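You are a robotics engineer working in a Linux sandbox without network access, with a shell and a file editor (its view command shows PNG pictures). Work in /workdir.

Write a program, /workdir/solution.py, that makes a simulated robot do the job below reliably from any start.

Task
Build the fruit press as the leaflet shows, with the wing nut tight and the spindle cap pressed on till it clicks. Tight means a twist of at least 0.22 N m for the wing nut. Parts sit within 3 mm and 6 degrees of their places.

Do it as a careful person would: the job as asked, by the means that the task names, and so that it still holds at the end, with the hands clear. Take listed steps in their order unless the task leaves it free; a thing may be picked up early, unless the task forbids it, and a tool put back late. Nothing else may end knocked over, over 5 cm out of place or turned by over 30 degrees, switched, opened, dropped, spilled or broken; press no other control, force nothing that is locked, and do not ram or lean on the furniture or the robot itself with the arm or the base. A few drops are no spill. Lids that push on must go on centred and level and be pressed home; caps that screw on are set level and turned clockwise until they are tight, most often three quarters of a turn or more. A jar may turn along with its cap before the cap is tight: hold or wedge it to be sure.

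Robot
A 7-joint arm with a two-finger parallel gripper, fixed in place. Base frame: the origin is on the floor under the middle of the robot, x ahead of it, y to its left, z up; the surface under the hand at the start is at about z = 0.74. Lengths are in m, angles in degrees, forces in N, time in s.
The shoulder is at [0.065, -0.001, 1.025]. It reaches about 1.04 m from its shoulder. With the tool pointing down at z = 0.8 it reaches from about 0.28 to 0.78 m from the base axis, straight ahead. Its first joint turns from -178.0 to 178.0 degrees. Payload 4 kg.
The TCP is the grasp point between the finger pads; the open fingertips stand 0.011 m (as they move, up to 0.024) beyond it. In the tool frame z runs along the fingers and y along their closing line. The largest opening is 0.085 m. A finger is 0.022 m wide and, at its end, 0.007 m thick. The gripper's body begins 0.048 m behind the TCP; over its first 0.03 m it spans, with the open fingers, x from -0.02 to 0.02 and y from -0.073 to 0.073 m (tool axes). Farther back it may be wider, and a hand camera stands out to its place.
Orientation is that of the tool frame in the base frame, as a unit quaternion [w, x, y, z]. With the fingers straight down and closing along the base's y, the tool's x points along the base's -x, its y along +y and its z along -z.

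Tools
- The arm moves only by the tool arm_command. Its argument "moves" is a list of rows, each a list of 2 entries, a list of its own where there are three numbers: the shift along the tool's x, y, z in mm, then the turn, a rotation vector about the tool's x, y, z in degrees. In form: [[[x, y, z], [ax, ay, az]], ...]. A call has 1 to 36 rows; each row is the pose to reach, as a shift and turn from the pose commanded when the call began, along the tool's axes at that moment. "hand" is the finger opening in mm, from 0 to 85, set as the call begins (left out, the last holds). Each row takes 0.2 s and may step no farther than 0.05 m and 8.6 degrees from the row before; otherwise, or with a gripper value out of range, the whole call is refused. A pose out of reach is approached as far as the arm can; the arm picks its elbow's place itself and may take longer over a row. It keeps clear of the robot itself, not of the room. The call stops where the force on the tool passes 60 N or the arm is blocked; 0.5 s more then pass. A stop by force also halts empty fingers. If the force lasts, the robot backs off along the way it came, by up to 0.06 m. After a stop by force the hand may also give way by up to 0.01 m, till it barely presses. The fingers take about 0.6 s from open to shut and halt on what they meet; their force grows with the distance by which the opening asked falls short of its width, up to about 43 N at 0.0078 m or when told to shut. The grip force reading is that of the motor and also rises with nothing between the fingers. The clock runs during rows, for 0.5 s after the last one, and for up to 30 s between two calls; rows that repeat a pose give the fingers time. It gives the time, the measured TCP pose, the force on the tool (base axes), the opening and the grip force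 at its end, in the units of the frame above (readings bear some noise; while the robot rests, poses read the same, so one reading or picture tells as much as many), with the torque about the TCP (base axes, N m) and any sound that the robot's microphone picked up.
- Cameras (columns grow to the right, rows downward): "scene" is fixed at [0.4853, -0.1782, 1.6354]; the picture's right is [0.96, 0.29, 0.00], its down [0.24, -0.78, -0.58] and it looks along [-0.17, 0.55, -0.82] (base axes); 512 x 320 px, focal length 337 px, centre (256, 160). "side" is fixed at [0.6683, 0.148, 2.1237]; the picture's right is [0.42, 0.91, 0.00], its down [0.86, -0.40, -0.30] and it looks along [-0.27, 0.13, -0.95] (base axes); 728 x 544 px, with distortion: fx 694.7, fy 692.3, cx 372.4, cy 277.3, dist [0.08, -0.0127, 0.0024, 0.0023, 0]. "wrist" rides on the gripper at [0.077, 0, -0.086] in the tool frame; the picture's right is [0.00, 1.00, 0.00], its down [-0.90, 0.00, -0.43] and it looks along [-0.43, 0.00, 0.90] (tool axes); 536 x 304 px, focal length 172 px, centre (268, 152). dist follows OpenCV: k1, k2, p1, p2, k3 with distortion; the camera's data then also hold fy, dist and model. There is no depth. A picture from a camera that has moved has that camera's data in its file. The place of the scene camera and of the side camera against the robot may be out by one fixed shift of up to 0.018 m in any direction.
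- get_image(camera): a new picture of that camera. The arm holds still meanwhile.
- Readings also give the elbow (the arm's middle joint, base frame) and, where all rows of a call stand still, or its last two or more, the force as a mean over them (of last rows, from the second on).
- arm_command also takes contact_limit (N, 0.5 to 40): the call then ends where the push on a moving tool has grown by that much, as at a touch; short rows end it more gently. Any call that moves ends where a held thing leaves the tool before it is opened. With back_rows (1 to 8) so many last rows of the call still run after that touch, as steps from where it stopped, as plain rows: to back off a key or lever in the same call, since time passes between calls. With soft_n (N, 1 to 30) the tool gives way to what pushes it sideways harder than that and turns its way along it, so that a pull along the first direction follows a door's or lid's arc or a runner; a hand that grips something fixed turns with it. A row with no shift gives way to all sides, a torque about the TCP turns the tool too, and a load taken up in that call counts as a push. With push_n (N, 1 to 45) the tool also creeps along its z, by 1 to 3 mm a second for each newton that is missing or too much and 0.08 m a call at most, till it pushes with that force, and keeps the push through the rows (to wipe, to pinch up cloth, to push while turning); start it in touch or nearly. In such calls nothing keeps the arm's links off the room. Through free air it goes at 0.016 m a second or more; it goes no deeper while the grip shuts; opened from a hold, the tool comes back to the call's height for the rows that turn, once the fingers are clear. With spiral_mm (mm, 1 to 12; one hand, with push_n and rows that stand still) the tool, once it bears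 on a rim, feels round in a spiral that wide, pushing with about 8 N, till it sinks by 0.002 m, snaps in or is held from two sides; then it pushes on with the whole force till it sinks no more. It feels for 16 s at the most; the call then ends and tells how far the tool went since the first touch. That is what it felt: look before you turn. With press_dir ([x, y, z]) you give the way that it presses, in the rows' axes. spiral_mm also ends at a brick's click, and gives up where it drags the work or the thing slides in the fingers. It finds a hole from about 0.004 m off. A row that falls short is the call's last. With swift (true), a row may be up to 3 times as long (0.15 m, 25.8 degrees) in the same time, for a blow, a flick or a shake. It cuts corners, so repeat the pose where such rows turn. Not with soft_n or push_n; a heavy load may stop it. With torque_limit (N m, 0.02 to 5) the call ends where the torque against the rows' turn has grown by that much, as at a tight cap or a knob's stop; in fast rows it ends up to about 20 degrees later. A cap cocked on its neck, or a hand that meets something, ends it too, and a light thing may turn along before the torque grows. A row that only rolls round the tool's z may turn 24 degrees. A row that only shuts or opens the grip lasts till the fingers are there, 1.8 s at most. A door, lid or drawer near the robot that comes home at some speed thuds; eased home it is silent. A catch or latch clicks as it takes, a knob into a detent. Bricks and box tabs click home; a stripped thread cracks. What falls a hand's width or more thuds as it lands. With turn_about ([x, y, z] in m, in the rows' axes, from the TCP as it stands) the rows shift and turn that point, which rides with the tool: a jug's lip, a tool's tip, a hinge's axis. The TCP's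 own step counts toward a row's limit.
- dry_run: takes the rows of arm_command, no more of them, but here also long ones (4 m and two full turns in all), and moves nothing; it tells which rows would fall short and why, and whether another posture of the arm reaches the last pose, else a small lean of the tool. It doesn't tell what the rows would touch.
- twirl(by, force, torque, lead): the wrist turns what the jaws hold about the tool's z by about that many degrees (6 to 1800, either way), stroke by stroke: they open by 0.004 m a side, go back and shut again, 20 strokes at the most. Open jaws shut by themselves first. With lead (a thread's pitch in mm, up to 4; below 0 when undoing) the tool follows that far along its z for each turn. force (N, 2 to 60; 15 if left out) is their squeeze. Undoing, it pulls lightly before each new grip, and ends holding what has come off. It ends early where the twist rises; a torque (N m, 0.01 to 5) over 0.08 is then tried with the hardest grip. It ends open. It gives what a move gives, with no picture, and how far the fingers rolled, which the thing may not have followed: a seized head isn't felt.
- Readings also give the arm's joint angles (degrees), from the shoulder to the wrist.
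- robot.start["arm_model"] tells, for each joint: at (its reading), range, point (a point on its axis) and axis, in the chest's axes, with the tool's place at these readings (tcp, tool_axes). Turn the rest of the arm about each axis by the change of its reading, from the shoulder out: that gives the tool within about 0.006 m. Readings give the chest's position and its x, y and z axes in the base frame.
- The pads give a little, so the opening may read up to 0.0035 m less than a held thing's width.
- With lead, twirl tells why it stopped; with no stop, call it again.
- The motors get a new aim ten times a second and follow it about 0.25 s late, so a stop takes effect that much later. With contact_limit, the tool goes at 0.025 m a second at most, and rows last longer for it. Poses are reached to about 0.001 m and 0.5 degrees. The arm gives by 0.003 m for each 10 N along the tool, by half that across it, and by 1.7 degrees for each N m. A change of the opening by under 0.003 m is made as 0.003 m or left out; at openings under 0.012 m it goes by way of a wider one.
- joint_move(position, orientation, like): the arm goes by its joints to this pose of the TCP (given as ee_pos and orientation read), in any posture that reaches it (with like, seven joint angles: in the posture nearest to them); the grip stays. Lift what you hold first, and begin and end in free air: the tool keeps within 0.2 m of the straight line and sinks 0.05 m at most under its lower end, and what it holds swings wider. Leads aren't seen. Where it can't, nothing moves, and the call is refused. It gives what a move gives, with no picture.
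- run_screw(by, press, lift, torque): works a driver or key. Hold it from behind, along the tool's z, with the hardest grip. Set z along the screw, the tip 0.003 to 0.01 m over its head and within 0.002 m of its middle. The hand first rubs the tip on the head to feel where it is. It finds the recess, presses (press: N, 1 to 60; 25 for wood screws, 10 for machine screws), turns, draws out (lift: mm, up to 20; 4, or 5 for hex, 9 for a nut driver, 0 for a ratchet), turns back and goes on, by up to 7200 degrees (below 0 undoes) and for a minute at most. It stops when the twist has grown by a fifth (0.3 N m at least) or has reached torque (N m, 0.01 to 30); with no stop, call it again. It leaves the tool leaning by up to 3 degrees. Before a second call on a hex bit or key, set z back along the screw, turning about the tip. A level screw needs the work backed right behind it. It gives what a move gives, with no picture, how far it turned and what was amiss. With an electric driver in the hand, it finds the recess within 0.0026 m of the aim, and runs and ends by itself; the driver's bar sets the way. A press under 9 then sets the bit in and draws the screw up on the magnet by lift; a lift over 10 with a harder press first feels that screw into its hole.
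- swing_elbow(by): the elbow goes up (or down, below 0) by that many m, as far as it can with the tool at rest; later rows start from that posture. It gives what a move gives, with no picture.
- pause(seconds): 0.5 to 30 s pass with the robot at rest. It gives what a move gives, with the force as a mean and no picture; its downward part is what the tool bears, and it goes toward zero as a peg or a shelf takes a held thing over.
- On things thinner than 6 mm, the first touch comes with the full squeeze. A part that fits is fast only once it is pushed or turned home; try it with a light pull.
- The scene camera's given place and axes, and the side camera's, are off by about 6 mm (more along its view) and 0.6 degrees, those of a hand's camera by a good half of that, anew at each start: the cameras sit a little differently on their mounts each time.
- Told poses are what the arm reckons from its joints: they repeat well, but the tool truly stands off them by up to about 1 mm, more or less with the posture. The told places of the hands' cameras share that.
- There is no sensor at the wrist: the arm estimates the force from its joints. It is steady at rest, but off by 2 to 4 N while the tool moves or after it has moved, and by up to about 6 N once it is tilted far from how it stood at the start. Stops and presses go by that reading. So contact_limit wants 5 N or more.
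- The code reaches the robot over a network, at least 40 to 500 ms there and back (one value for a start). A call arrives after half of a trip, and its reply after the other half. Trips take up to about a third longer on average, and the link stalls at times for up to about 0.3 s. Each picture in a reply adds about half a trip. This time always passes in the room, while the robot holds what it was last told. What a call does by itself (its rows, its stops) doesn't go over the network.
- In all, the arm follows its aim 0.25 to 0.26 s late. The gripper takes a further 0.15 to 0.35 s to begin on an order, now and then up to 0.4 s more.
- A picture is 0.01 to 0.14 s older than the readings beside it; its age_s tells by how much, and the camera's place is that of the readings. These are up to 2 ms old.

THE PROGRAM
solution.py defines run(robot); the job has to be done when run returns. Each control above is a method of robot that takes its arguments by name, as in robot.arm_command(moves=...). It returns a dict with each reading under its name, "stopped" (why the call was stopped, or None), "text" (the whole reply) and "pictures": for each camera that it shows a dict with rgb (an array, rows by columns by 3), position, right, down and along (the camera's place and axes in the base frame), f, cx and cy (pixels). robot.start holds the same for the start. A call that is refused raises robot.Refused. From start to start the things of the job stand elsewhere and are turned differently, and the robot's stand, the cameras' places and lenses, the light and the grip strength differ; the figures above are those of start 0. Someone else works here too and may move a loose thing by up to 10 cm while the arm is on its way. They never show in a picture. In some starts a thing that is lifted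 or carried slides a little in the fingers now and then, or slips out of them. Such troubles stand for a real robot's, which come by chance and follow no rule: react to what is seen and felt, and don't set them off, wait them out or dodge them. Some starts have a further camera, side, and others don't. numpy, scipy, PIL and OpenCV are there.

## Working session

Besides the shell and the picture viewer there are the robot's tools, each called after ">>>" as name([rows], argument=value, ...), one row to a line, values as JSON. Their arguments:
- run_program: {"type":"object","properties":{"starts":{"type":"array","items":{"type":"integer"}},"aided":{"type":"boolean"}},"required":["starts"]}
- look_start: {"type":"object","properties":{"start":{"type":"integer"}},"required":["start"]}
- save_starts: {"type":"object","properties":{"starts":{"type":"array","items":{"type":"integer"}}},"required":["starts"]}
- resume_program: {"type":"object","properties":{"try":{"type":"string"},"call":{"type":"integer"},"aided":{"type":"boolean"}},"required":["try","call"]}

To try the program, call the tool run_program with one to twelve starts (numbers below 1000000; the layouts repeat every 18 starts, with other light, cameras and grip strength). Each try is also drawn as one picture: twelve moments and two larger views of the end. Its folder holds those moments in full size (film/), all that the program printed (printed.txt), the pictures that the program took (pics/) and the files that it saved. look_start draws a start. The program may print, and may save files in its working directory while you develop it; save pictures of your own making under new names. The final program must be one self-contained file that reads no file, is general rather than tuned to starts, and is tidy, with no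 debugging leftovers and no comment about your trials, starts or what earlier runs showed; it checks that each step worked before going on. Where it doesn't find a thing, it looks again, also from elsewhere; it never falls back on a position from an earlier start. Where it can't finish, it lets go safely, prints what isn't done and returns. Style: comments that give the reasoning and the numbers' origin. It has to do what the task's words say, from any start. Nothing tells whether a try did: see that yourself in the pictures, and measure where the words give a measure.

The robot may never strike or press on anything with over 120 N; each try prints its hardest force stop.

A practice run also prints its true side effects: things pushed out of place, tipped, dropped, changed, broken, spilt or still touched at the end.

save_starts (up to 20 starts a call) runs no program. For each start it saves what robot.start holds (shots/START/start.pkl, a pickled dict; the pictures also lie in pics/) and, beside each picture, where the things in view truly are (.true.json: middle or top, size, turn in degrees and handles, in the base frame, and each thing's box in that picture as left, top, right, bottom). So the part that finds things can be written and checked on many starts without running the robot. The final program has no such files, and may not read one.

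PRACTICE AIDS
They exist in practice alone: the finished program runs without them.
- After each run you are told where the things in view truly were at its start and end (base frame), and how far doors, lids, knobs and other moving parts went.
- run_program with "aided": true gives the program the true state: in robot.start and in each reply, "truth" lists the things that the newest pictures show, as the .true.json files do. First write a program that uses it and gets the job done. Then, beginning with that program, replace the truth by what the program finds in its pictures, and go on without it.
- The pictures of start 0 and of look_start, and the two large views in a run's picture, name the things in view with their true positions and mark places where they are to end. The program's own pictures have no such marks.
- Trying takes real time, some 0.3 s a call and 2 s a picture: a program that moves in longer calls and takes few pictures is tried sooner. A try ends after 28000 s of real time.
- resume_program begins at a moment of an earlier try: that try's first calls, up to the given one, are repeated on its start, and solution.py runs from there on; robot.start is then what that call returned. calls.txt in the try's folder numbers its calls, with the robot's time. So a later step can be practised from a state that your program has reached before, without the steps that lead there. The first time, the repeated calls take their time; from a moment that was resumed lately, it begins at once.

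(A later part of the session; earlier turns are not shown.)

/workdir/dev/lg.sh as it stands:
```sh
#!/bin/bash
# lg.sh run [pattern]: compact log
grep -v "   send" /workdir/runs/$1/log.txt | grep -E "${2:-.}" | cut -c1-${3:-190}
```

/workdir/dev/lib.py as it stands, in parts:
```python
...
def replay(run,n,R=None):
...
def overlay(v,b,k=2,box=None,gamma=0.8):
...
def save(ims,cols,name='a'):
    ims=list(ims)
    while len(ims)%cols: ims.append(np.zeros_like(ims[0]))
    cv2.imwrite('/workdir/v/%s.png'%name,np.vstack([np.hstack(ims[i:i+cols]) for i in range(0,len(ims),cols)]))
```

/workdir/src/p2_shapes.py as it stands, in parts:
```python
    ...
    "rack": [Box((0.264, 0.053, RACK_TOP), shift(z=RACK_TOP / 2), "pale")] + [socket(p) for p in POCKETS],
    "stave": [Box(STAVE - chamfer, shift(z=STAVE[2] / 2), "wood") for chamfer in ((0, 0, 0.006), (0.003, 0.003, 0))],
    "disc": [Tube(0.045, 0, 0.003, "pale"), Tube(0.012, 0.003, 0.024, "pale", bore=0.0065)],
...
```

>>> run_program(starts=[0,5,2,7], aided=true)

```text
start 0: the program ran to its end; ended at 411 s after 217 calls; force stops 0; side effects: fp stave11 is still touched; picture: runs/018_start0/film.png
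truly, at the start (base frame, m): press stand middle [0.337, 0.479, 0.847], turned -45.0 degrees; drain disc middle [0.146, 0.418, 0.752], turned -35.0 degrees; pressing plate middle [0.551, 0.105, 0.782], turned -156.0 degrees; basket hoop middle [0.061, 0.736, 0.748], turned -133.0 degrees; pressing block middle [0.426, 0.34, 0.75], turned -136.0 degrees; thrust collar middle [0.205, 0.57, 0.745], turned -10.0 degrees; oak stave middle [0.22, 0.682, 0.793], turned -53.0 degrees; oak stave middle [0.491, 0.283, 0.793], turned -45.0 degrees; oak stave middle [0.115, 0.602, 0.793], turned -53.0 degrees; oak stave middle [0.397, 0.19, 0.793], turned -45.0 degrees; oak stave middle [0.522, 0.314, 0.793], turned -45.0 degrees; oak stave middle [0.15, 0.629, 0.793], turned -53.0 degrees; oak stave middle [0.428, 0.221, 0.793], turned -45.0 degrees; oak stave middle [0.045, 0.549, 0.793], turned -53.0 degrees; oak stave middle [0.185, 0.656, 0.793], turned -53.0 degrees; oak stave middle [0.459, 0.252, 0.793], turned -45.0 degrees
truly, at the end (base frame, m): press stand middle [0.337, 0.479, 0.847], turned -45.0 degrees; drain disc middle [0.346, 0.488, 0.794], turned 8.0 degrees; pressing plate middle [0.551, 0.105, 0.782], turned -156.0 degrees; basket hoop middle [0.061, 0.736, 0.748], turned -133.0 degrees; pressing block middle [0.426, 0.34, 0.75], turned -136.0 degrees; thrust collar middle [0.205, 0.57, 0.745], turned -10.0 degrees; oak stave middle [0.29, 0.473, 0.829], turned -75.0 degrees; oak stave middle [0.387, 0.529, 0.829], turned -45.0 degrees; oak stave middle [0.402, 0.473, 0.829], turned -105.0 degrees; oak stave middle [0.331, 0.432, 0.829], turned -15.0 degrees; oak stave middle [0.305, 0.447, 0.829], turned -45.0 degrees; oak stave middle [0.387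, 0.447, 0.829], turned -135.0 degrees; oak stave middle [0.361, 0.544, 0.829], turned -15.0 degrees; oak stave middle [0.305, 0.529, 0.829], turned -137.0 degrees; oak stave middle [0.402, 0.503, 0.829], turned -75.0 degrees; oak stave middle [0.331, 0.544, 0.829], turned 16.0 degrees
Not done: the stand has moved

start 5: the program ran to its end; ended at 229 s after 113 calls; force stops 0; side effects: fp stave10 is still touched; picture: runs/018_start5/film.png
truly, at the start (base frame, m): press stand middle [0.488, 0.532, 0.847], turned -129.0 degrees; drain disc middle [0.343, 0.409, 0.752], turned -19.0 degrees; pressing plate middle [0.807, 0.279, 0.782], turned -156.0 degrees; basket hoop middle [0.247, 0.84, 0.748], turned -118.0 degrees; pressing block middle [0.658, 0.126, 0.75], turned -110.0 degrees; thrust collar middle [0.105, 0.545, 0.745], turned -8.0 degrees; oak stave middle [0.363, 0.689, 0.793], turned -45.0 degrees; oak stave middle [0.672, 0.36, 0.793], turned -40.0 degrees; oak stave middle [0.269, 0.596, 0.793], turned -45.0 degrees; oak stave middle [0.587, 0.259, 0.793], turned -40.0 degrees; oak stave middle [0.701, 0.394, 0.793], turned -40.0 degrees; oak stave middle [0.3, 0.627, 0.793], turned -45.0 degrees; oak stave middle [0.616, 0.293, 0.793], turned -40.0 degrees; oak stave middle [0.206, 0.534, 0.793], turned -45.0 degrees; oak stave middle [0.331, 0.658, 0.793], turned -45.0 degrees; oak stave middle [0.644, 0.326, 0.793], turned -40.0 degrees
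truly, at the end (base frame, m): press stand middle [0.488, 0.532, 0.847], turned -129.0 degrees; drain disc middle [0.498, 0.524, 0.794], turned -29.0 degrees; pressing plate middle [0.807, 0.279, 0.782], turned -156.0 degrees; basket hoop middle [0.247, 0.84, 0.748], turned -118.0 degrees; pressing block middle [0.658, 0.126, 0.75], turned -110.0 degrees; thrust collar middle [0.105, 0.545, 0.745], turned -8.0 degrees; oak stave middle [0.363, 0.689, 0.793], turned -45.0 degrees; oak stave middle [0.672, 0.36, 0.793], turned -40.0 degrees; oak stave middle [0.543, 0.488, 0.829], turned -129.0 degrees; oak stave middle [0.489, 0.466, 0.829], turned -9.0 degrees; oak stave middle [0.701, 0.394, 0.793], turned -40.0 degrees; oak stave middle [0.519, 0.47, 0.829], turned -159.0 degrees; oak stave middle [0.616, 0.293, 0.793], turned -40.0 degrees; oak stave middle [0.206, 0.534, 0.793], turned -45.0 degrees; oak stave middle [0.462, 0.479, 0.829], turned -39.0 degrees; oak stave middle [0.644, 0.326, 0.793], turned -40.0 degrees
Not done: the stave does not go home

start 2: the program ran to its end; ended at 192 s after 104 calls; force stops 0; side effects: fp stave10 is still touched; picture: runs/018_start2/film.png
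truly, at the start (base frame, m): press stand middle [0.435, 0.518, 0.847], turned -46.0 degrees; drain disc middle [0.259, 0.429, 0.752], turned 148.0 degrees; pressing plate middle [0.67, 0.153, 0.782], turned -28.0 degrees; basket hoop middle [0.08, 0.732, 0.748], turned 110.0 degrees; pressing block middle [0.598, 0.456, 0.75], turned -15.0 degrees; thrust collar middle [0.339, 0.637, 0.745], turned 16.0 degrees; oak stave middle [0.307, 0.718, 0.793], turned -45.0 degrees; oak stave middle [0.687, 0.358, 0.793], turned -46.0 degrees; oak stave middle [0.214, 0.624, 0.793], turned -45.0 degrees; oak stave middle [0.592, 0.266, 0.793], turned -46.0 degrees; oak stave middle [0.719, 0.388, 0.793], turned -46.0 degrees; oak stave middle [0.245, 0.656, 0.793], turned -45.0 degrees; oak stave middle [0.624, 0.296, 0.793], turned -46.0 degrees; oak stave middle [0.152, 0.562, 0.793], turned -45.0 degrees; oak stave middle [0.276, 0.687, 0.793], turned -45.0 degrees; oak stave middle [0.655, 0.327, 0.793], turned -46.0 degrees
truly, at the end (base frame, m): press stand middle [0.435, 0.518, 0.847], turned -46.0 degrees; drain disc middle [0.445, 0.528, 0.794], turned 131.0 degrees; pressing plate middle [0.67, 0.153, 0.782], turned -28.0 degrees; basket hoop middle [0.08, 0.732, 0.748], turned 110.0 degrees; pressing block middle [0.598, 0.456, 0.75], turned -15.0 degrees; thrust collar middle [0.339, 0.637, 0.745], turned 16.0 degrees; oak stave middle [0.307, 0.718, 0.793], turned -45.0 degrees; oak stave middle [0.687, 0.358, 0.793], turned -46.0 degrees; oak stave middle [0.485, 0.485, 0.829], turned -136.0 degrees; oak stave middle [0.592, 0.266, 0.793], turned -46.0 degrees; oak stave middle [0.719, 0.388, 0.793], turned -46.0 degrees; oak stave middle [0.245,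 0.656, 0.793], turned -45.0 degrees; oak stave middle [0.624, 0.296, 0.793], turned -46.0 degrees; oak stave middle [0.5, 0.511, 0.829], turned -106.0 degrees; oak stave middle [0.276, 0.687, 0.793], turned -45.0 degrees; oak stave middle [0.655, 0.327, 0.793], turned -46.0 degrees
Not done: the stave does not go home

start 7: the program ran to its end; ended at 353 s after 193 calls; force stops 0; side effects: fp hoop is still touched; picture: runs/018_start7/film.png
truly, at the start (base frame, m): press stand middle [0.428, 0.474, 0.847], turned -44.0 degrees; drain disc middle [0.194, 0.414, 0.752], turned -41.0 degrees; pressing plate middle [0.652, 0.115, 0.782], turned 3.0 degrees; basket hoop middle [0.104, 0.764, 0.748], turned -158.0 degrees; pressing block middle [0.731, 0.309, 0.75], turned 172.0 degrees; thrust collar middle [0.31, 0.341, 0.745], turned 88.0 degrees; oak stave middle [0.335, 0.745, 0.793], turned -28.0 degrees; oak stave middle [0.613, 0.367, 0.793], turned -34.0 degrees; oak stave middle [0.273, 0.628, 0.793], turned -28.0 degrees; oak stave middle [0.539, 0.258, 0.793], turned -34.0 degrees; oak stave middle [0.638, 0.404, 0.793], turned -34.0 degrees; oak stave middle [0.294, 0.667, 0.793], turned -28.0 degrees; oak stave middle [0.564, 0.294, 0.793], turned -34.0 degrees; oak stave middle [0.232, 0.551, 0.793], turned -28.0 degrees; oak stave middle [0.315, 0.706, 0.793], turned -28.0 degrees; oak stave middle [0.588, 0.331, 0.793], turned -34.0 degrees
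truly, at the end (base frame, m): press stand middle [0.428, 0.474, 0.847], turned -44.0 degrees; drain disc middle [0.437, 0.484, 0.794], turned -52.0 degrees; pressing plate middle [0.652, 0.115, 0.782], turned 3.0 degrees; basket hoop middle [0.438, 0.482, 0.895], turned 158.0 degrees; pressing block middle [0.731, 0.309, 0.75], turned 172.0 degrees; thrust collar middle [0.31, 0.341, 0.745], turned 88.0 degrees; oak stave middle [0.397, 0.441, 0.829], turned -44.0 degrees; oak stave middle [0.451, 0.54, 0.829], turned -14.0 degrees; oak stave middle [0.493, 0.5, 0.829], turned -75.0 degrees; oak stave middle [0.395, 0.524, 0.829], turned 46.0 degrees; oak stave middle [0.423, 0.427, 0.829], turned -13.0 degrees; oak stave middle [0.381, 0.498, 0.829], turned -104.0 degrees; oak stave middle [0.421, 0.539, 0.829], turned 16.0 degrees; oak stave middle [0.479, 0.443, 0.829], turned -134.0 degrees; oak stave middle [0.381, 0.467, 0.829], turned -74.0 degrees; oak stave middle [0.477, 0.525, 0.829], turned -44.0 degrees
Not done: the stand has moved
```

```bash
cd /workdir && for r in 0 5 2 7; do echo == $r; dev/lg.sh 018_start$r "held|False|FIND|PLAN" 170 | grep -v "PLAN stave cost [01]"; done
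```

```text
== 0
 18  29.5 PLAN disc cost 5.5 pitch 38 [0.146 0.419 0.74 ]
 25  72.2 FIND disc ... 
 29  81.7 FIND disc [0.1463 0.4163 0.74  ] 0
 29  81.7 PLAN disc cost 5.4 pitch 38 [0.146 0.416 0.74 ]
 36  97.5  held disc 0.79 ([-0.1, -0.0, -2.6], [-0.1, -1.5, 0.0]) [0.346  0.4873 0.9748] 1.4 ([0.345, 0.487, 0.976], 8.0, 2, [0.961, 0.99])
 38  99.0  held disc 0.81 ([-0.0, 0.3, -0.2], [-0.1, 0.0, -0.1]) [0.3478 0.489  0.9768] 0.3 ([0.346, 0.488, 0.977], 8.0, 1, [0.964, 0.991])
 50 138.3  held stave 0.82 ([-1.9, 1.6, -5.7], [0.6, -2.4, -0.2]) [0.3874 0.4507 0.8474] 2.4 ([0.389, 0.448, 0.854], -135.0, 1, [0.806, 0.902])
 52 139.7  held stave 0.84 ([-0.1, -0.4, 0.9], [-0.1, 0.2, 0.1]) [0.3886 0.4477 0.854 ] 0.1 ([0.391, 0.445, 0.86], -135.0, 3, [0.812, 0.907])
 63 161.3  held stave 0.88 ([2.3, 0.5, -6.5], [0.2, -5.0, -0.1]) [0.4024 0.4732 0.8473] 5.4 ([0.403, 0.473, 0.854], -105.0, 0, [0.806, 0.901])
 65 162.9  held stave 0.81 ([-1.3, 0.2, 0.1], [-0.0, 0.8, -0.1]) [0.4017 0.4746 0.8534] 1.4 ([0.404, 0.473, 0.86], -105.0, 6, [0.812, 0.908])
 67 164.4  held stave 0.8 ([-2.0, -0.3, 0.5], [-0.1, 1.5, 0.0]) [0.403  0.4734 0.8535] 1.2 ([0.406, 0.472, 0.859], -105.0, 4, [0.812, 0.907])
 70 168.1  held stave 0.82 ([-0.8, -0.1, 0.6], [-0.1, 0.8, -0.0]) [0.4046 0.4732 0.8541] 2.0 ([0.408, 0.472, 0.859], -105.0, 4, [0.811, 0.907])
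 72 169.6  held stave 0.81 ([-0.2, 0.8, 0.8], [0.3, 0.1, -0.1]) [0.4041 0.4724 0.853 ] 0.2 ([0.407, 0.471, 0.858], -105.0, 2, [0.81, 0.906])
 75 173.4  held stave 0.82 ([-0.2, -1.1, -0.4], [-0.6, 0.2, 0.1]) [0.4036 0.4737 0.853 ] 0.4 ([0.406, 0.473, 0.858], -105.0, 3, [0.81, 0.906])
 78 177.3  held stave 0.82 ([-0.8, -0.1, -0.3], [-0.1, 0.5, 0.0]) [0.4038 0.4734 0.8533] 1.0 ([0.406, 0.472, 0.858], -105.0, 3, [0.811, 0.906])
 89 197.2  held stave 0.75 ([-0.7, 0.9, -5.8], [0.3, -2.5, -0.2]) [0.4001 0.5027 0.8488] 2.6 ([0.403, 0.503, 0.853], -75.0, 0, [0.806, 0.901])
 91 198.6  held stave 0.81 ([0.9, -0.6, -1.0], [-0.2, -0.1, 0.1]) [0.4035 0.503  0.852 ] 0.4 ([0.406, 0.504, 0.857], -75.0, 3, [0.809, 0.905])
 94 202.4  held stave 0.77 ([-2.7, 0.3, 0.3], [0.0, 1.8, -0.1]) [0.4032 0.5037 0.8538] 1.8 ([0.406, 0.504, 0.859], -75.0, 4, [0.811, 0.907])
 96 204.0  held stave 0.84 ([0.2, -0.3, 0.4], [-0.1, -0.0, 0.0]) [0.4034 0.5037 0.8538] 0.1 ([0.406, 0.504, 0.859], -74.0, 2, [0.811, 0.906])
 99 207.8  held stave 0.84 ([-1.3, -0.3, 0.0], [-0.1, 0.9, 0.0]) [0.4032 0.5036 0.8539] 0.8 ([0.406, 0.504, 0.858], -74.0, 3, [0.811, 0.906])
102 211.7  held stave 0.87 ([2.4, -0.2, -6.0], [-0.1, -4.6, -0.0]) [0.4036 0.5034 0.8476] 3.9 ([0.407, 0.504, 0.858], -74.0, 3, [0.81, 0.906])
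104 213.4  held stave 0.74 ([-2.8, 0.1, 0.8], [-0.0, 2.1, -0.1]) [0.4012 0.5028 0.8531] 2.2 ([0.406, 0.504, 0.863], -75.0, 7, [0.815, 0.911])
106 214.8  held stave 0.79 ([-1.6, 0.1, 1.3], [0.1, 1.7, -0.0]) [0.402  0.5027 0.8552] 1.8 ([0.407, 0.504, 0.864], -75.0, 5, [0.816, 0.911])
108 216.5  held stave 0.75 ([0.7, 0.5, 1.5], [0.2, 0.0, -0.0]) [0.4038 0.5032 0.8543] 0.1 ([0.408, 0.504, 0.862], -74.0, 3, [0.814, 0.91])
119 236.7  held stave 0.83 ([0.4, -0.3, -2.9], [-0.1, -0.8, 0.1]) [0.3874 0.528  0.85  ] 1.0 ([0.387, 0.529, 0.852], -45.0, 0, [0.804, 0.899])
130 257.8  held stave 0.75 ([-0.0, -0.1, -2.7], [-0.1, -0.6, -0.0]) [0.3636 0.5447 0.8515] 0.8 ([0.363, 0.545, 0.853], -15.0, 0, [0.805, 0.9])
141 278.7  held stave 0.74 ([1.0, -0.2, -0.4], [-0.1, -1.0, -0.0]) [0.3334 0.5452 0.8536] 1.2 ([0.333, 0.545, 0.855], 15.0, 0, [0.807, 0.902])
152 300.4  held stave 0.78 ([0.3, 0.2, -0.7], [0.2, -0.5, 0.0]) [0.306  0.5315 0.8517] 0.7 ([0.305, 0.532, 0.853], -136.0, 1, [0.806, 0.901])
163 320.1  held stave 0.77 ([-0.5, 0.2, -5.3], [0.2, -2.2, 0.1]) [0.2934 0.5046 0.8476] 2.1 ([0.305, 0.529, 0.829], -135.0, 0, [0.782, 0.877])
165 321.6  held stave 0.86 ([0.3, -0.6, 1.1], [-0.2, 0.4, 0.1]) [0.2891 0.5047 0.855 ] 0.3 ([0.305, 0.529, 0.829], -135.0, 0, [0.782, 0.877])
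168 325.5  held stave 0.78 ([0.4, -0.1, 0.6], [-0.0, 0.3, 0.1]) [0.2896 0.5037 0.854 ] 0.4 ([0.305, 0.529, 0.829], -135.0, 0, [0.782, 0.877])
179 344.3  held stave 0.7 ([1.8, -0.6, -1.1], [-0.3, -1.3, -0.0]) [0.2901 0.4744 0.8518] 1.1 ([0.289, 0.474, 0.853], -75.0, 0, [0.805, 0.9])
182 348.1  held stave 0.73 ([-0.5, -0.1, -1.3], [-0.0, -0.0, 0.0]) [0.2907 0.4738 0.8527] 1.2 ([0.29, 0.473, 0.855], -75.0, 0, [0.807, 0.902])
193 370.4  held stave 0.79 ([0.0, 0.6, -0.5], [0.4, -0.1, -0.1]) [0.305  0.4482 0.8532] 0.3 ([0.304, 0.448, 0.853], -45.0, 0, [0.806, 0.901])
204 389.1  held stave 0.85 ([0.3, -0.1, -1.6], [-0.0, -0.2, -0.0]) [0.331  0.4327 0.852 ] 0.2 ([0.331, 0.433, 0.853], -15.0, 1, [0.805, 0.9])
215 409.0  held stave 0.73 ([0.3, -0.0, -0.1], [-0.1, 0.5, -0.1]) [0.3631 0.4318 0.8526] 0.6 ([0.387, 0.447, 0.829], -135.0, 0, [0.782, 0.877])
217 410.5  held stave 0.79 ([0.6, -0.2, -0.5], [-0.2, 0.0, -0.0]) [0.363  0.4315 0.8525] 0.3 ([0.387, 0.447, 0.829], -135.0, 0, [0.782, 0.877])
217 410.5  follow stand False share (0.42, 0.4) ([-0.0, 0.0, 0.0], [0.0, 0.0, 0.0]) [0.3469 0.4879 0.8472] ([0.337, 0.479, 0.847], -45.0, 0, [0.74, 0.955])
== 5
 18  29.3 PLAN disc cost 5.5 pitch 38 [0.343 0.409 0.74 ]
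 25  73.4  held disc 0.75 ([0.4, 0.2, -0.9], [0.0, 0.8, -0.0]) [0.4979 0.5244 0.9757] 0.9 ([0.498, 0.524, 0.977], -29.0, 0, [0.965, 0.989])
 37 107.0  held stave 0.85 ([-0.7, 0.4, 0.3], [0.1, 0.3, -0.0]) [0.4632 0.4783 0.8528] 0.2 ([0.462, 0.478, 0.853], -38.0, 0, [0.805, 0.901])
 48 127.0  held stave 0.82 ([1.0, 0.4, -1.7], [0.1, -0.2, -0.1]) [0.4905 0.4659 0.8516] 0.4 ([0.489, 0.466, 0.851], -9.0, 0, [0.803, 0.898])
 59 148.7  held stave 0.85 ([0.6, 0.1, -1.6], [0.0, -0.8, -0.0]) [0.5194 0.4689 0.8525] 1.0 ([0.519, 0.47, 0.853], -159.0, 0, [0.805, 0.9])
 70 171.7  held stave 0.82 ([-1.7, -0.5, -6.5], [-0.2, -1.1, 0.0]) [0.5428 0.4885 0.8482] 1.2 ([0.544, 0.487, 0.853], -129.0, 1, [0.805, 0.9])
 72 173.1  held stave 0.85 ([0.3, 0.9, 0.6], [0.4, 0.1, -0.1]) [0.5443 0.4873 0.8537] 0.4 ([0.545, 0.486, 0.858], -128.0, 2, [0.81, 0.905])
 76 178.3 PLAN stave cost 3.3 pitch -5 [0.239 0.565 0.746]
 83 194.4  held stave 0.89 ([-1.5, -0.2, -5.1], [0.0, -1.0, 0.1]) [0.5556 0.5164 0.8488] 1.7 ([0.543, 0.488, 0.829], -129.0, 0, [0.782, 0.877])
 86 198.2  held stave 0.89 ([1.8, -0.2, 0.3], [-0.2, -1.4, -0.1]) [0.5591 0.5168 0.8533] 3.2 ([0.543, 0.488, 0.829], -129.0, 0, [0.782, 0.877])
 88 199.6  held stave 0.91 ([0.7, -0.3, -0.4], [-0.2, -0.5, -0.0]) [0.5598 0.5181 0.8533] 3.3 ([0.543, 0.488, 0.829], -129.0, 0, [0.782, 0.877])
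 91 203.4  held stave 0.81 ([3.5, 0.2, -0.1], [0.1, -2.5, -0.0]) [0.5585 0.5166 0.854 ] 4.7 ([0.543, 0.488, 0.829], -129.0, 0, [0.782, 0.877])
 93 204.9  held stave 0.82 ([-6.5, 0.2, -4.0], [0.1, 3.4, -0.0]) [0.5587 0.5182 0.8493] 3.6 ([0.543, 0.488, 0.829], -129.0, 0, [0.782, 0.877])
 95 206.5  held stave 0.85 ([0.6, -0.2, 2.5], [-0.0, 0.2, 0.0]) [0.5599 0.5174 0.8549] 2.6 ([0.543, 0.488, 0.829], -129.0, 0, [0.782, 0.877])
 98 210.4  held stave 0.87 ([1.5, -1.1, -0.7], [-0.5, -0.8, 0.1]) [0.5598 0.5157 0.853 ] 2.8 ([0.543, 0.488, 0.829], -129.0, 0, [0.782, 0.877])
101 214.2  held stave 0.88 ([-1.5, 0.5, 0.4], [0.1, 1.2, -0.1]) [0.5567 0.5166 0.8546] 1.5 ([0.543, 0.488, 0.829], -129.0, 0, [0.782, 0.877])
104 218.0  held stave 0.85 ([0.2, -0.6, 0.4], [-0.2, 0.2, 0.1]) [0.5582 0.5176 0.8535] 1.0 ([0.543, 0.488, 0.829], -129.0, 0, [0.782, 0.877])
107 222.0  held stave 0.87 ([2.4, -0.2, 0.3], [-0.3, -1.6, -0.1]) [0.5596 0.5149 0.8541] 2.2 ([0.543, 0.488, 0.829], -129.0, 0, [0.782, 0.877])
109 223.6  held stave 0.75 ([3.1, 0.3, -1.5], [0.2, -2.2, -0.0]) [0.5584 0.5168 0.8523] 3.9 ([0.543, 0.488, 0.829], -129.0, 0, [0.782, 0.877])
111 225.0  held stave 0.78 ([-0.5, 0.5, -0.5], [0.2, -0.1, -0.0]) [0.56   0.5179 0.8521] 3.7 ([0.543, 0.488, 0.829], -129.0, 0, [0.782, 0.877])
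== 2
 18  27.5 PLAN disc cost 5.5 pitch 38 [0.258 0.429 0.74 ]
 25  71.2  held disc 0.69 ([0.6, 0.0, -0.5], [0.1, 0.6, -0.0]) [0.444  0.5267 0.978 ] 0.5 ([0.445, 0.527, 0.978], 131.0, 0, [0.966, 0.99])
 37 106.1  held stave 0.89 ([0.2, -0.4, -1.5], [-0.1, -0.6, 0.0]) [0.4848 0.4851 0.8517] 0.6 ([0.486, 0.485, 0.853], -136.0, 0, [0.805, 0.9])
 48 126.9  held stave 0.85 ([-1.7, -0.1, -6.6], [0.0, -1.5, 0.1]) [0.4974 0.5121 0.8472] 1.5 ([0.5, 0.511, 0.851], -106.0, 0, [0.804, 0.899])
 50 128.1  held stave 0.86 ([0.2, 0.3, -0.0], [0.1, 0.2, -0.1]) [0.5012 0.5114 0.854 ] 0.3 ([0.504, 0.511, 0.858], -106.0, 2, [0.811, 0.906])
 53 131.0  held stave 0.82 ([1.1, 0.2, -1.4], [0.1, -0.4, -0.0]) [0.5017 0.5101 0.8518] 0.1 ([0.504, 0.509, 0.855], -106.0, 2, [0.807, 0.902])
 56 134.3  held stave 0.87 ([-0.1, -0.1, -0.2], [-0.2, 0.1, -0.0]) [0.5    0.5115 0.854 ] 0.1 ([0.502, 0.511, 0.857], -106.0, 2, [0.809, 0.905])
 59 137.7  held stave 0.87 ([-1.8, -0.8, -0.4], [-0.4, 1.1, 0.0]) [0.5009 0.5108 0.854 ] 1.2 ([0.503, 0.51, 0.857], -106.0, 3, [0.809, 0.905])
 61 139.0  held stave 0.89 ([-0.3, -0.1, 0.6], [-0.0, 0.1, 0.0]) [0.5    0.5116 0.8545] 0.4 ([0.502, 0.511, 0.857], -106.0, 2, [0.81, 0.905])
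 65 143.8 PLAN stave cost 2.4 pitch 0 [0.183 0.593 0.746]
 72 158.2  held stave 0.83 ([1.0, -0.1, -0.5], [-0.1, -0.9, 0.0]) [0.5021 0.5418 0.8521] 1.7 ([0.5, 0.511, 0.829], -106.0, 0, [0.782, 0.877])
 75 161.5  held stave 0.78 ([-1.0, -0.5, -0.0], [-0.3, 0.3, 0.0]) [0.5022 0.5428 0.8526] 1.1 ([0.5, 0.511, 0.829], -106.0, 0, [0.782, 0.877])
 78 164.7  held stave 0.83 ([-0.2, 0.2, 0.1], [-0.0, 0.0, -0.1]) [0.5017 0.5423 0.8528] 1.2 ([0.5, 0.511, 0.829], -106.0, 0, [0.782, 0.877])
 81 167.8  held stave 0.84 ([-0.1, 0.2, 0.7], [0.1, -0.1, -0.0]) [0.5026 0.5442 0.8537] 1.4 ([0.5, 0.511, 0.829], -106.0, 0, [0.782, 0.877])
 84 171.0  held stave 0.8 ([1.9, -0.5, 1.2], [-0.2, -1.8, 0.1]) [0.5004 0.5424 0.856 ] 2.5 ([0.5, 0.511, 0.829], -106.0, 0, [0.782, 0.877])
 86 172.2  held stave 0.85 ([-3.7, 0.6, -6.3], [0.2, 0.7, -0.1]) [0.4999 0.5438 0.8454] 3.1 ([0.5, 0.511, 0.829], -106.0, 0, [0.782, 0.877])
 88 173.4  held stave 0.87 ([-0.0, 0.2, 0.7], [0.1, 0.5, -0.0]) [0.504  0.5447 0.8535] 2.7 ([0.5, 0.511, 0.829], -106.0, 0, [0.782, 0.877])
 91 176.8  held stave 0.89 ([0.7, -0.1, 1.8], [-0.1, -0.1, -0.0]) [0.5038 0.5451 0.8551] 3.0 ([0.5, 0.511, 0.829], -106.0, 0, [0.782, 0.877])
 94 180.2  held stave 0.86 ([0.4, -0.4, -0.5], [-0.2, 0.3, 0.1]) [0.5024 0.5405 0.8524] 1.9 ([0.5, 0.511, 0.829], -106.0, 0, [0.782, 0.877])
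 97 183.4  held stave 0.84 ([1.3, -0.6, -0.1], [-0.2, -0.9, 0.1]) [0.5043 0.5432 0.8528] 2.7 ([0.5, 0.511, 0.829], -106.0, 0, [0.782, 0.877])
100 186.7  held stave 0.88 ([1.7, 0.3, -0.9], [0.2, -1.4, 0.0]) [0.5029 0.5437 0.8528] 3.7 ([0.5, 0.511, 0.829], -106.0, 0, [0.782, 0.877])
102 187.9  held stave 0.83 ([-2.9, -0.1, 0.1], [-0.0, 2.0, 0.1]) [0.5044 0.5451 0.8534] 2.9 ([0.5, 0.511, 0.829], -106.0, 0, [0.782, 0.877])
== 7
 18  27.5 PLAN disc cost 5.5 pitch 38 [0.194 0.413 0.74 ]
 25  71.8  held disc 0.86 ([0.9, 0.3, -0.7], [0.1, 0.1, -0.0]) [0.4368 0.4834 0.9766] 0.3 ([0.438, 0.483, 0.977], -41.0, 0, [0.964, 0.989])
 37 106.7  held stave 0.76 ([0.9, -1.0, -1.3], [-0.4, -0.5, 0.0]) [0.4786 0.4418 0.8532] 0.6 ([0.479, 0.442, 0.854], -134.0, 0, [0.807, 0.902])
 40 109.9  held stave 0.85 ([-2.3, 0.1, -3.8], [0.0, -1.0, -0.0]) [0.4773 0.4441 0.8501] 1.7 ([0.48, 0.442, 0.855], -134.0, 1, [0.808, 0.903])
 42 111.1  held stave 0.81 ([0.7, -0.1, 0.9], [-0.0, 0.1, 0.0]) [0.48   0.4425 0.8539] 0.2 ([0.482, 0.441, 0.858], -134.0, 2, [0.81, 0.906])
 53 132.5  held stave 0.82 ([0.6, -0.7, -0.9], [-0.2, -0.5, 0.1]) [0.4937 0.4677 0.8519] 0.5 ([0.481, 0.441, 0.83], -134.0, 4, [0.782, 0.877])
 64 151.6  held stave 0.78 ([0.9, -0.6, -0.2], [-0.3, -1.2, 0.0]) [0.4935 0.4996 0.8539] 1.3 ([0.494, 0.5, 0.855], -73.0, 1, [0.807, 0.902])
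 66 152.8  held stave 0.83 ([-0.8, -0.4, -0.7], [-0.1, 0.2, 0.1]) [0.4936 0.4993 0.8539] 0.0 ([0.495, 0.5, 0.855], -74.0, 2, [0.807, 0.902])
 77 169.8  held stave 0.75 ([-0.7, -0.1, 0.6], [-0.0, -0.2, 0.0]) [0.4773 0.5242 0.8543] 0.2 ([0.477, 0.525, 0.854], -45.0, 1, [0.806, 0.901])
 88 187.3  held stave 0.83 ([1.8, -1.1, -0.9], [-0.5, -1.2, 0.1]) [0.4522 0.5399 0.8526] 1.3 ([0.452, 0.541, 0.854], -14.0, 0, [0.806, 0.901])
 90 188.6  held stave 0.86 ([-0.3, 0.7, -0.2], [0.1, 0.1, -0.1]) [0.4519 0.5396 0.8535] 0.4 ([0.452, 0.541, 0.855], -14.0, 1, [0.807, 0.902])
 93 191.8  held stave 0.81 ([-2.0, 0.2, 0.3], [0.2, 1.1, 0.1]) [0.4507 0.5393 0.8538] 1.2 ([0.451, 0.541, 0.855], -14.0, 3, [0.807, 0.903])
 95 193.1  held stave 0.82 ([0.2, -0.4, -0.2], [-0.1, -0.2, 0.0]) [0.4507 0.5399 0.8538] 0.2 ([0.451, 0.542, 0.855], -14.0, 2, [0.808, 0.903])
106 211.8  held stave 0.86 ([0.2, 0.6, -1.3], [0.4, -0.4, 0.0]) [0.4207 0.5385 0.8518] 0.3 ([0.42, 0.54, 0.853], 16.0, 1, [0.805, 0.9])
117 232.3  held stave 0.78 ([-0.8, 0.4, -0.0], [0.1, -0.1, -0.0]) [0.3964 0.5237 0.8535] 0.2 ([0.396, 0.524, 0.854], 46.0, 1, [0.806, 0.901])
121 237.5 PLAN stave cost 2.0 pitch -5 [0.294 0.666 0.746]
128 251.8  held stave 0.91 ([-0.4, -0.1, -1.5], [-0.2, -0.1, -0.1]) [0.3817 0.4975 0.8531] 0.4 ([0.382, 0.498, 0.853], -104.0, 1, [0.805, 0.901])
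139 270.4  held stave 0.85 ([-1.3, 0.5, 0.5], [0.2, 0.6, -0.0]) [0.3821 0.4664 0.8546] 0.7 ([0.382, 0.467, 0.854], -74.0, 1, [0.807, 0.902])
143 275.8 PLAN stave cost 2.2 pitch -14 [0.335 0.744 0.746]
150 289.1  held stave 0.93 ([0.1, -0.3, 0.2], [-0.2, -0.1, 0.0]) [0.3976 0.441  0.8541] 0.3 ([0.398, 0.442, 0.854], -44.0, 1, [0.806, 0.902])
161 306.7  held stave 0.89 ([-3.7, 0.9, -5.1], [0.4, 3.9, -0.1]) [0.4232 0.4264 0.8485] 3.8 ([0.423, 0.427, 0.853], -14.0, 1, [0.806, 0.901])
163 307.9  held stave 0.83 ([3.4, -0.3, 2.0], [-0.1, -2.7, 0.0]) [0.4241 0.4258 0.8559] 2.5 ([0.424, 0.428, 0.858], -14.0, 4, [0.81, 0.906])
165 309.1  held stave 0.84 ([0.2, 0.1, 1.7], [0.1, -0.8, -0.0]) [0.4225 0.4262 0.8556] 0.9 ([0.423, 0.427, 0.856], -14.0, 2, [0.809, 0.904])
176 326.1  held stave 0.86 ([-3.0, -0.4, -1.4], [-0.2, 2.2, 0.1]) [0.4534 0.4283 0.8516] 2.3 ([0.479, 0.444, 0.829], -134.0, 0, [0.782, 0.877])
178 327.3  held stave 0.88 ([1.6, 0.3, 0.7], [0.0, -1.3, -0.1]) [0.454  0.426  0.8542] 1.8 ([0.479, 0.444, 0.829], -134.0, 0, [0.782, 0.877])
180 328.6  held stave 0.79 ([0.7, -0.4, -0.4], [-0.1, -0.2, 0.1]) [0.4527 0.4277 0.854 ] 0.3 ([0.423, 0.427, 0.829], -14.0, 0, [0.782, 0.877])
184 333.4 PLAN hoop cost 2.7 pitch -28 [0.104 0.764 0.74 ]
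191 351.4  held hoop 0.51 ([1.1, -1.1, 0.1], [-0.3, -2.4, -0.0]) [0.4348 0.4816 0.897 ] 2.6 ([0.435, 0.482, 0.896], 157.0, 0, [0.887, 0.905])
193 352.6  held hoop 0.55 ([0.2, 0.0, -0.0], [0.2, 0.4, 0.0]) [0.4377 0.4818 0.8953] 0.5 ([0.438, 0.482, 0.895], 158.0, 3, [0.883, 0.907])
193 352.6  follow stand False share (0.56, 0.42) ([0.0, -0.0, 0.0], [0.0, 0.0, 0.0]) [0.4381 0.4821 0.8477] ([0.428, 0.474, 0.847], -44.0, 0, [0.74, 0.955])
```

```bash
cd /workdir/dev && cat > t13.py <<'EOF'
from lib import *
ims=[]
for run,n in (('018_start0',50),('018_start0',63),('018_start0',193),('018_start2',48),('018_start5',70),('018_start5',83),('018_start7',161),('018_start7',117)):
    v,b=replay(run,n); im=overlay(v,b,7,(238,135,298,220),0.6).copy(); cv2.putText(im,run[4:]+' %d'%n,(4,20),0,0.7,(255,0,255),2); ims.append(im)
save(ims,4)
EOF
python3 t13.py
```

```text
(no output)
```

View /workdir/v/a.png

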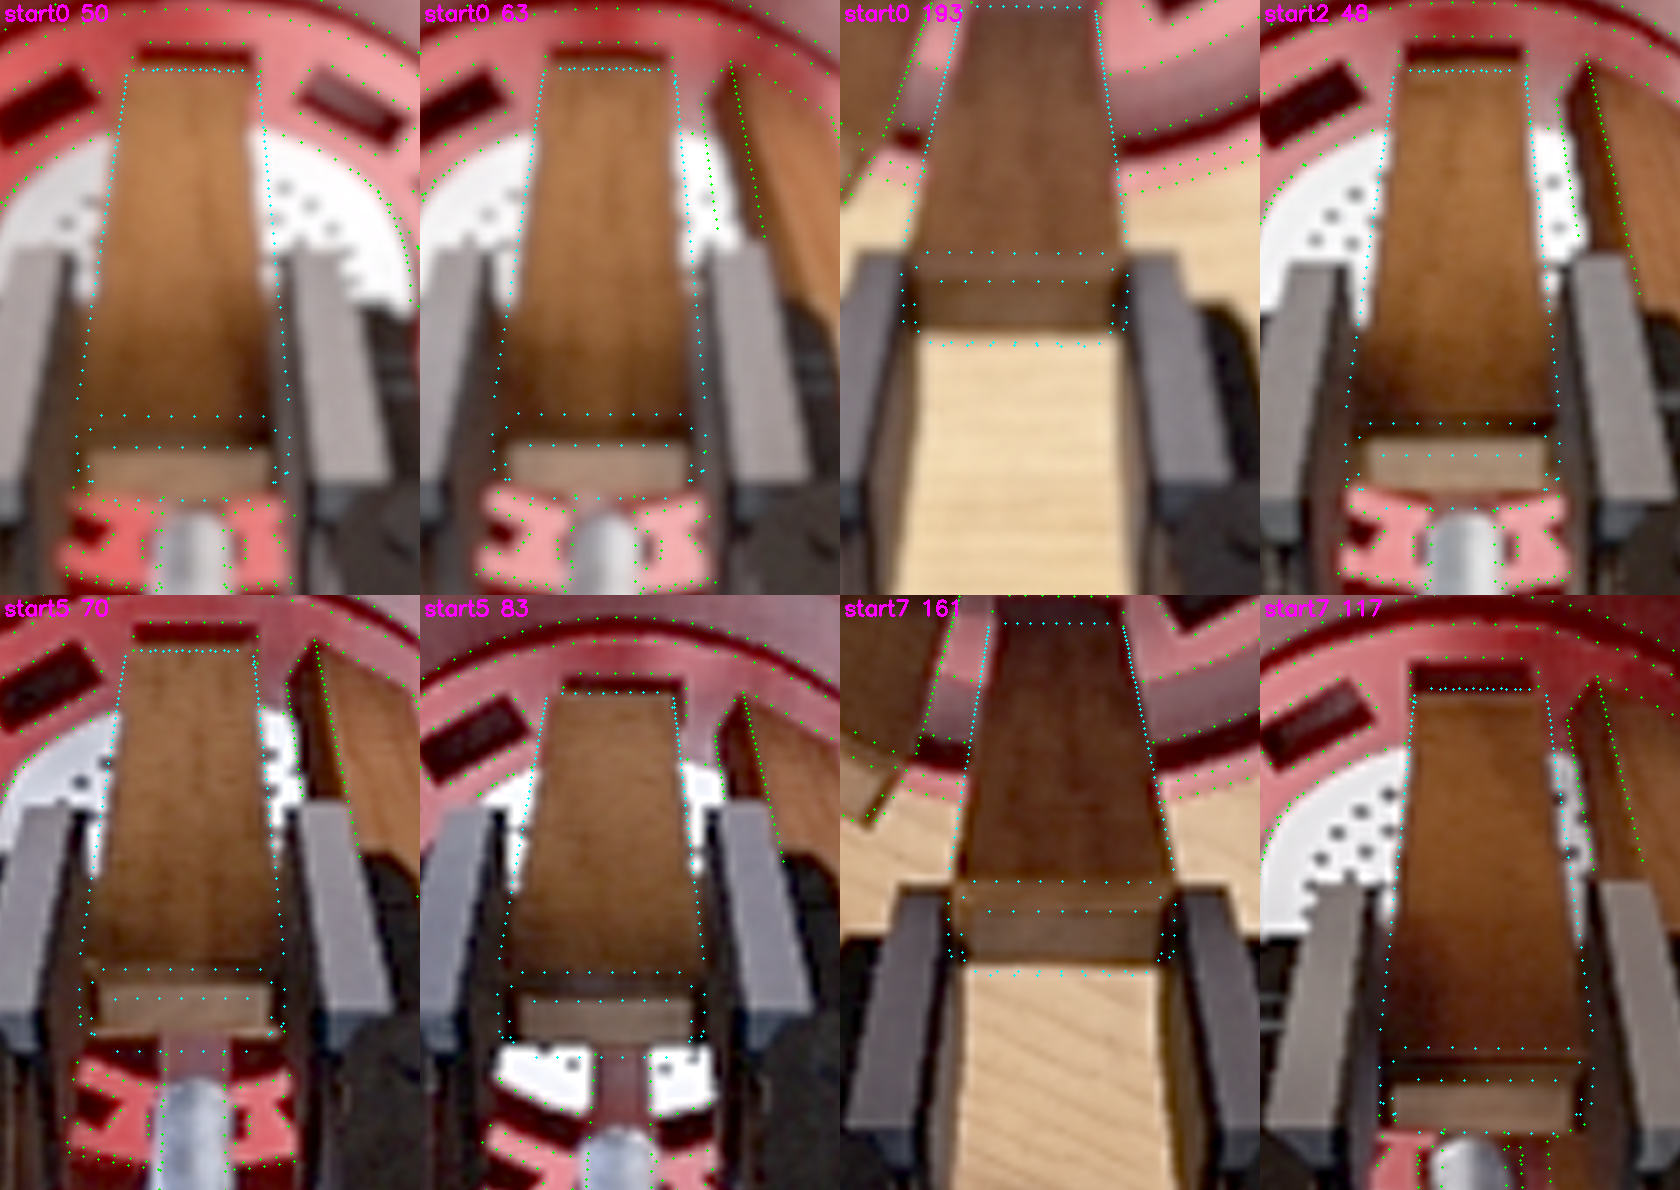

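```bash
cd /workdir && sed -i 's/((0, 0, 0.006), (0.003, 0.003, 0))/((0, 0, 0.003), (0.003, 0.003, 0))/' src/p2_shapes.py && cd dev && cat > t13.py <<'EOF'
from lib import *
ims=[]
for run,n in (('018_start0',217),('018_start7',193),('018_start7',182),('018_start7',25)):
    v,b=replay(run,n); im=overlay(v,b,4,(165,70,375,270),0.7).copy(); cv2.putText(im,run[4:]+' %d'%n,(4,20),0,0.7,(255,0,255),2); ims.append(im)
save(ims,2)
EOF
sed -i 's/(.018_start7.,182)/("018_start7",184)/' t13.py; python3 t13.py
```

```text
(no output)
```

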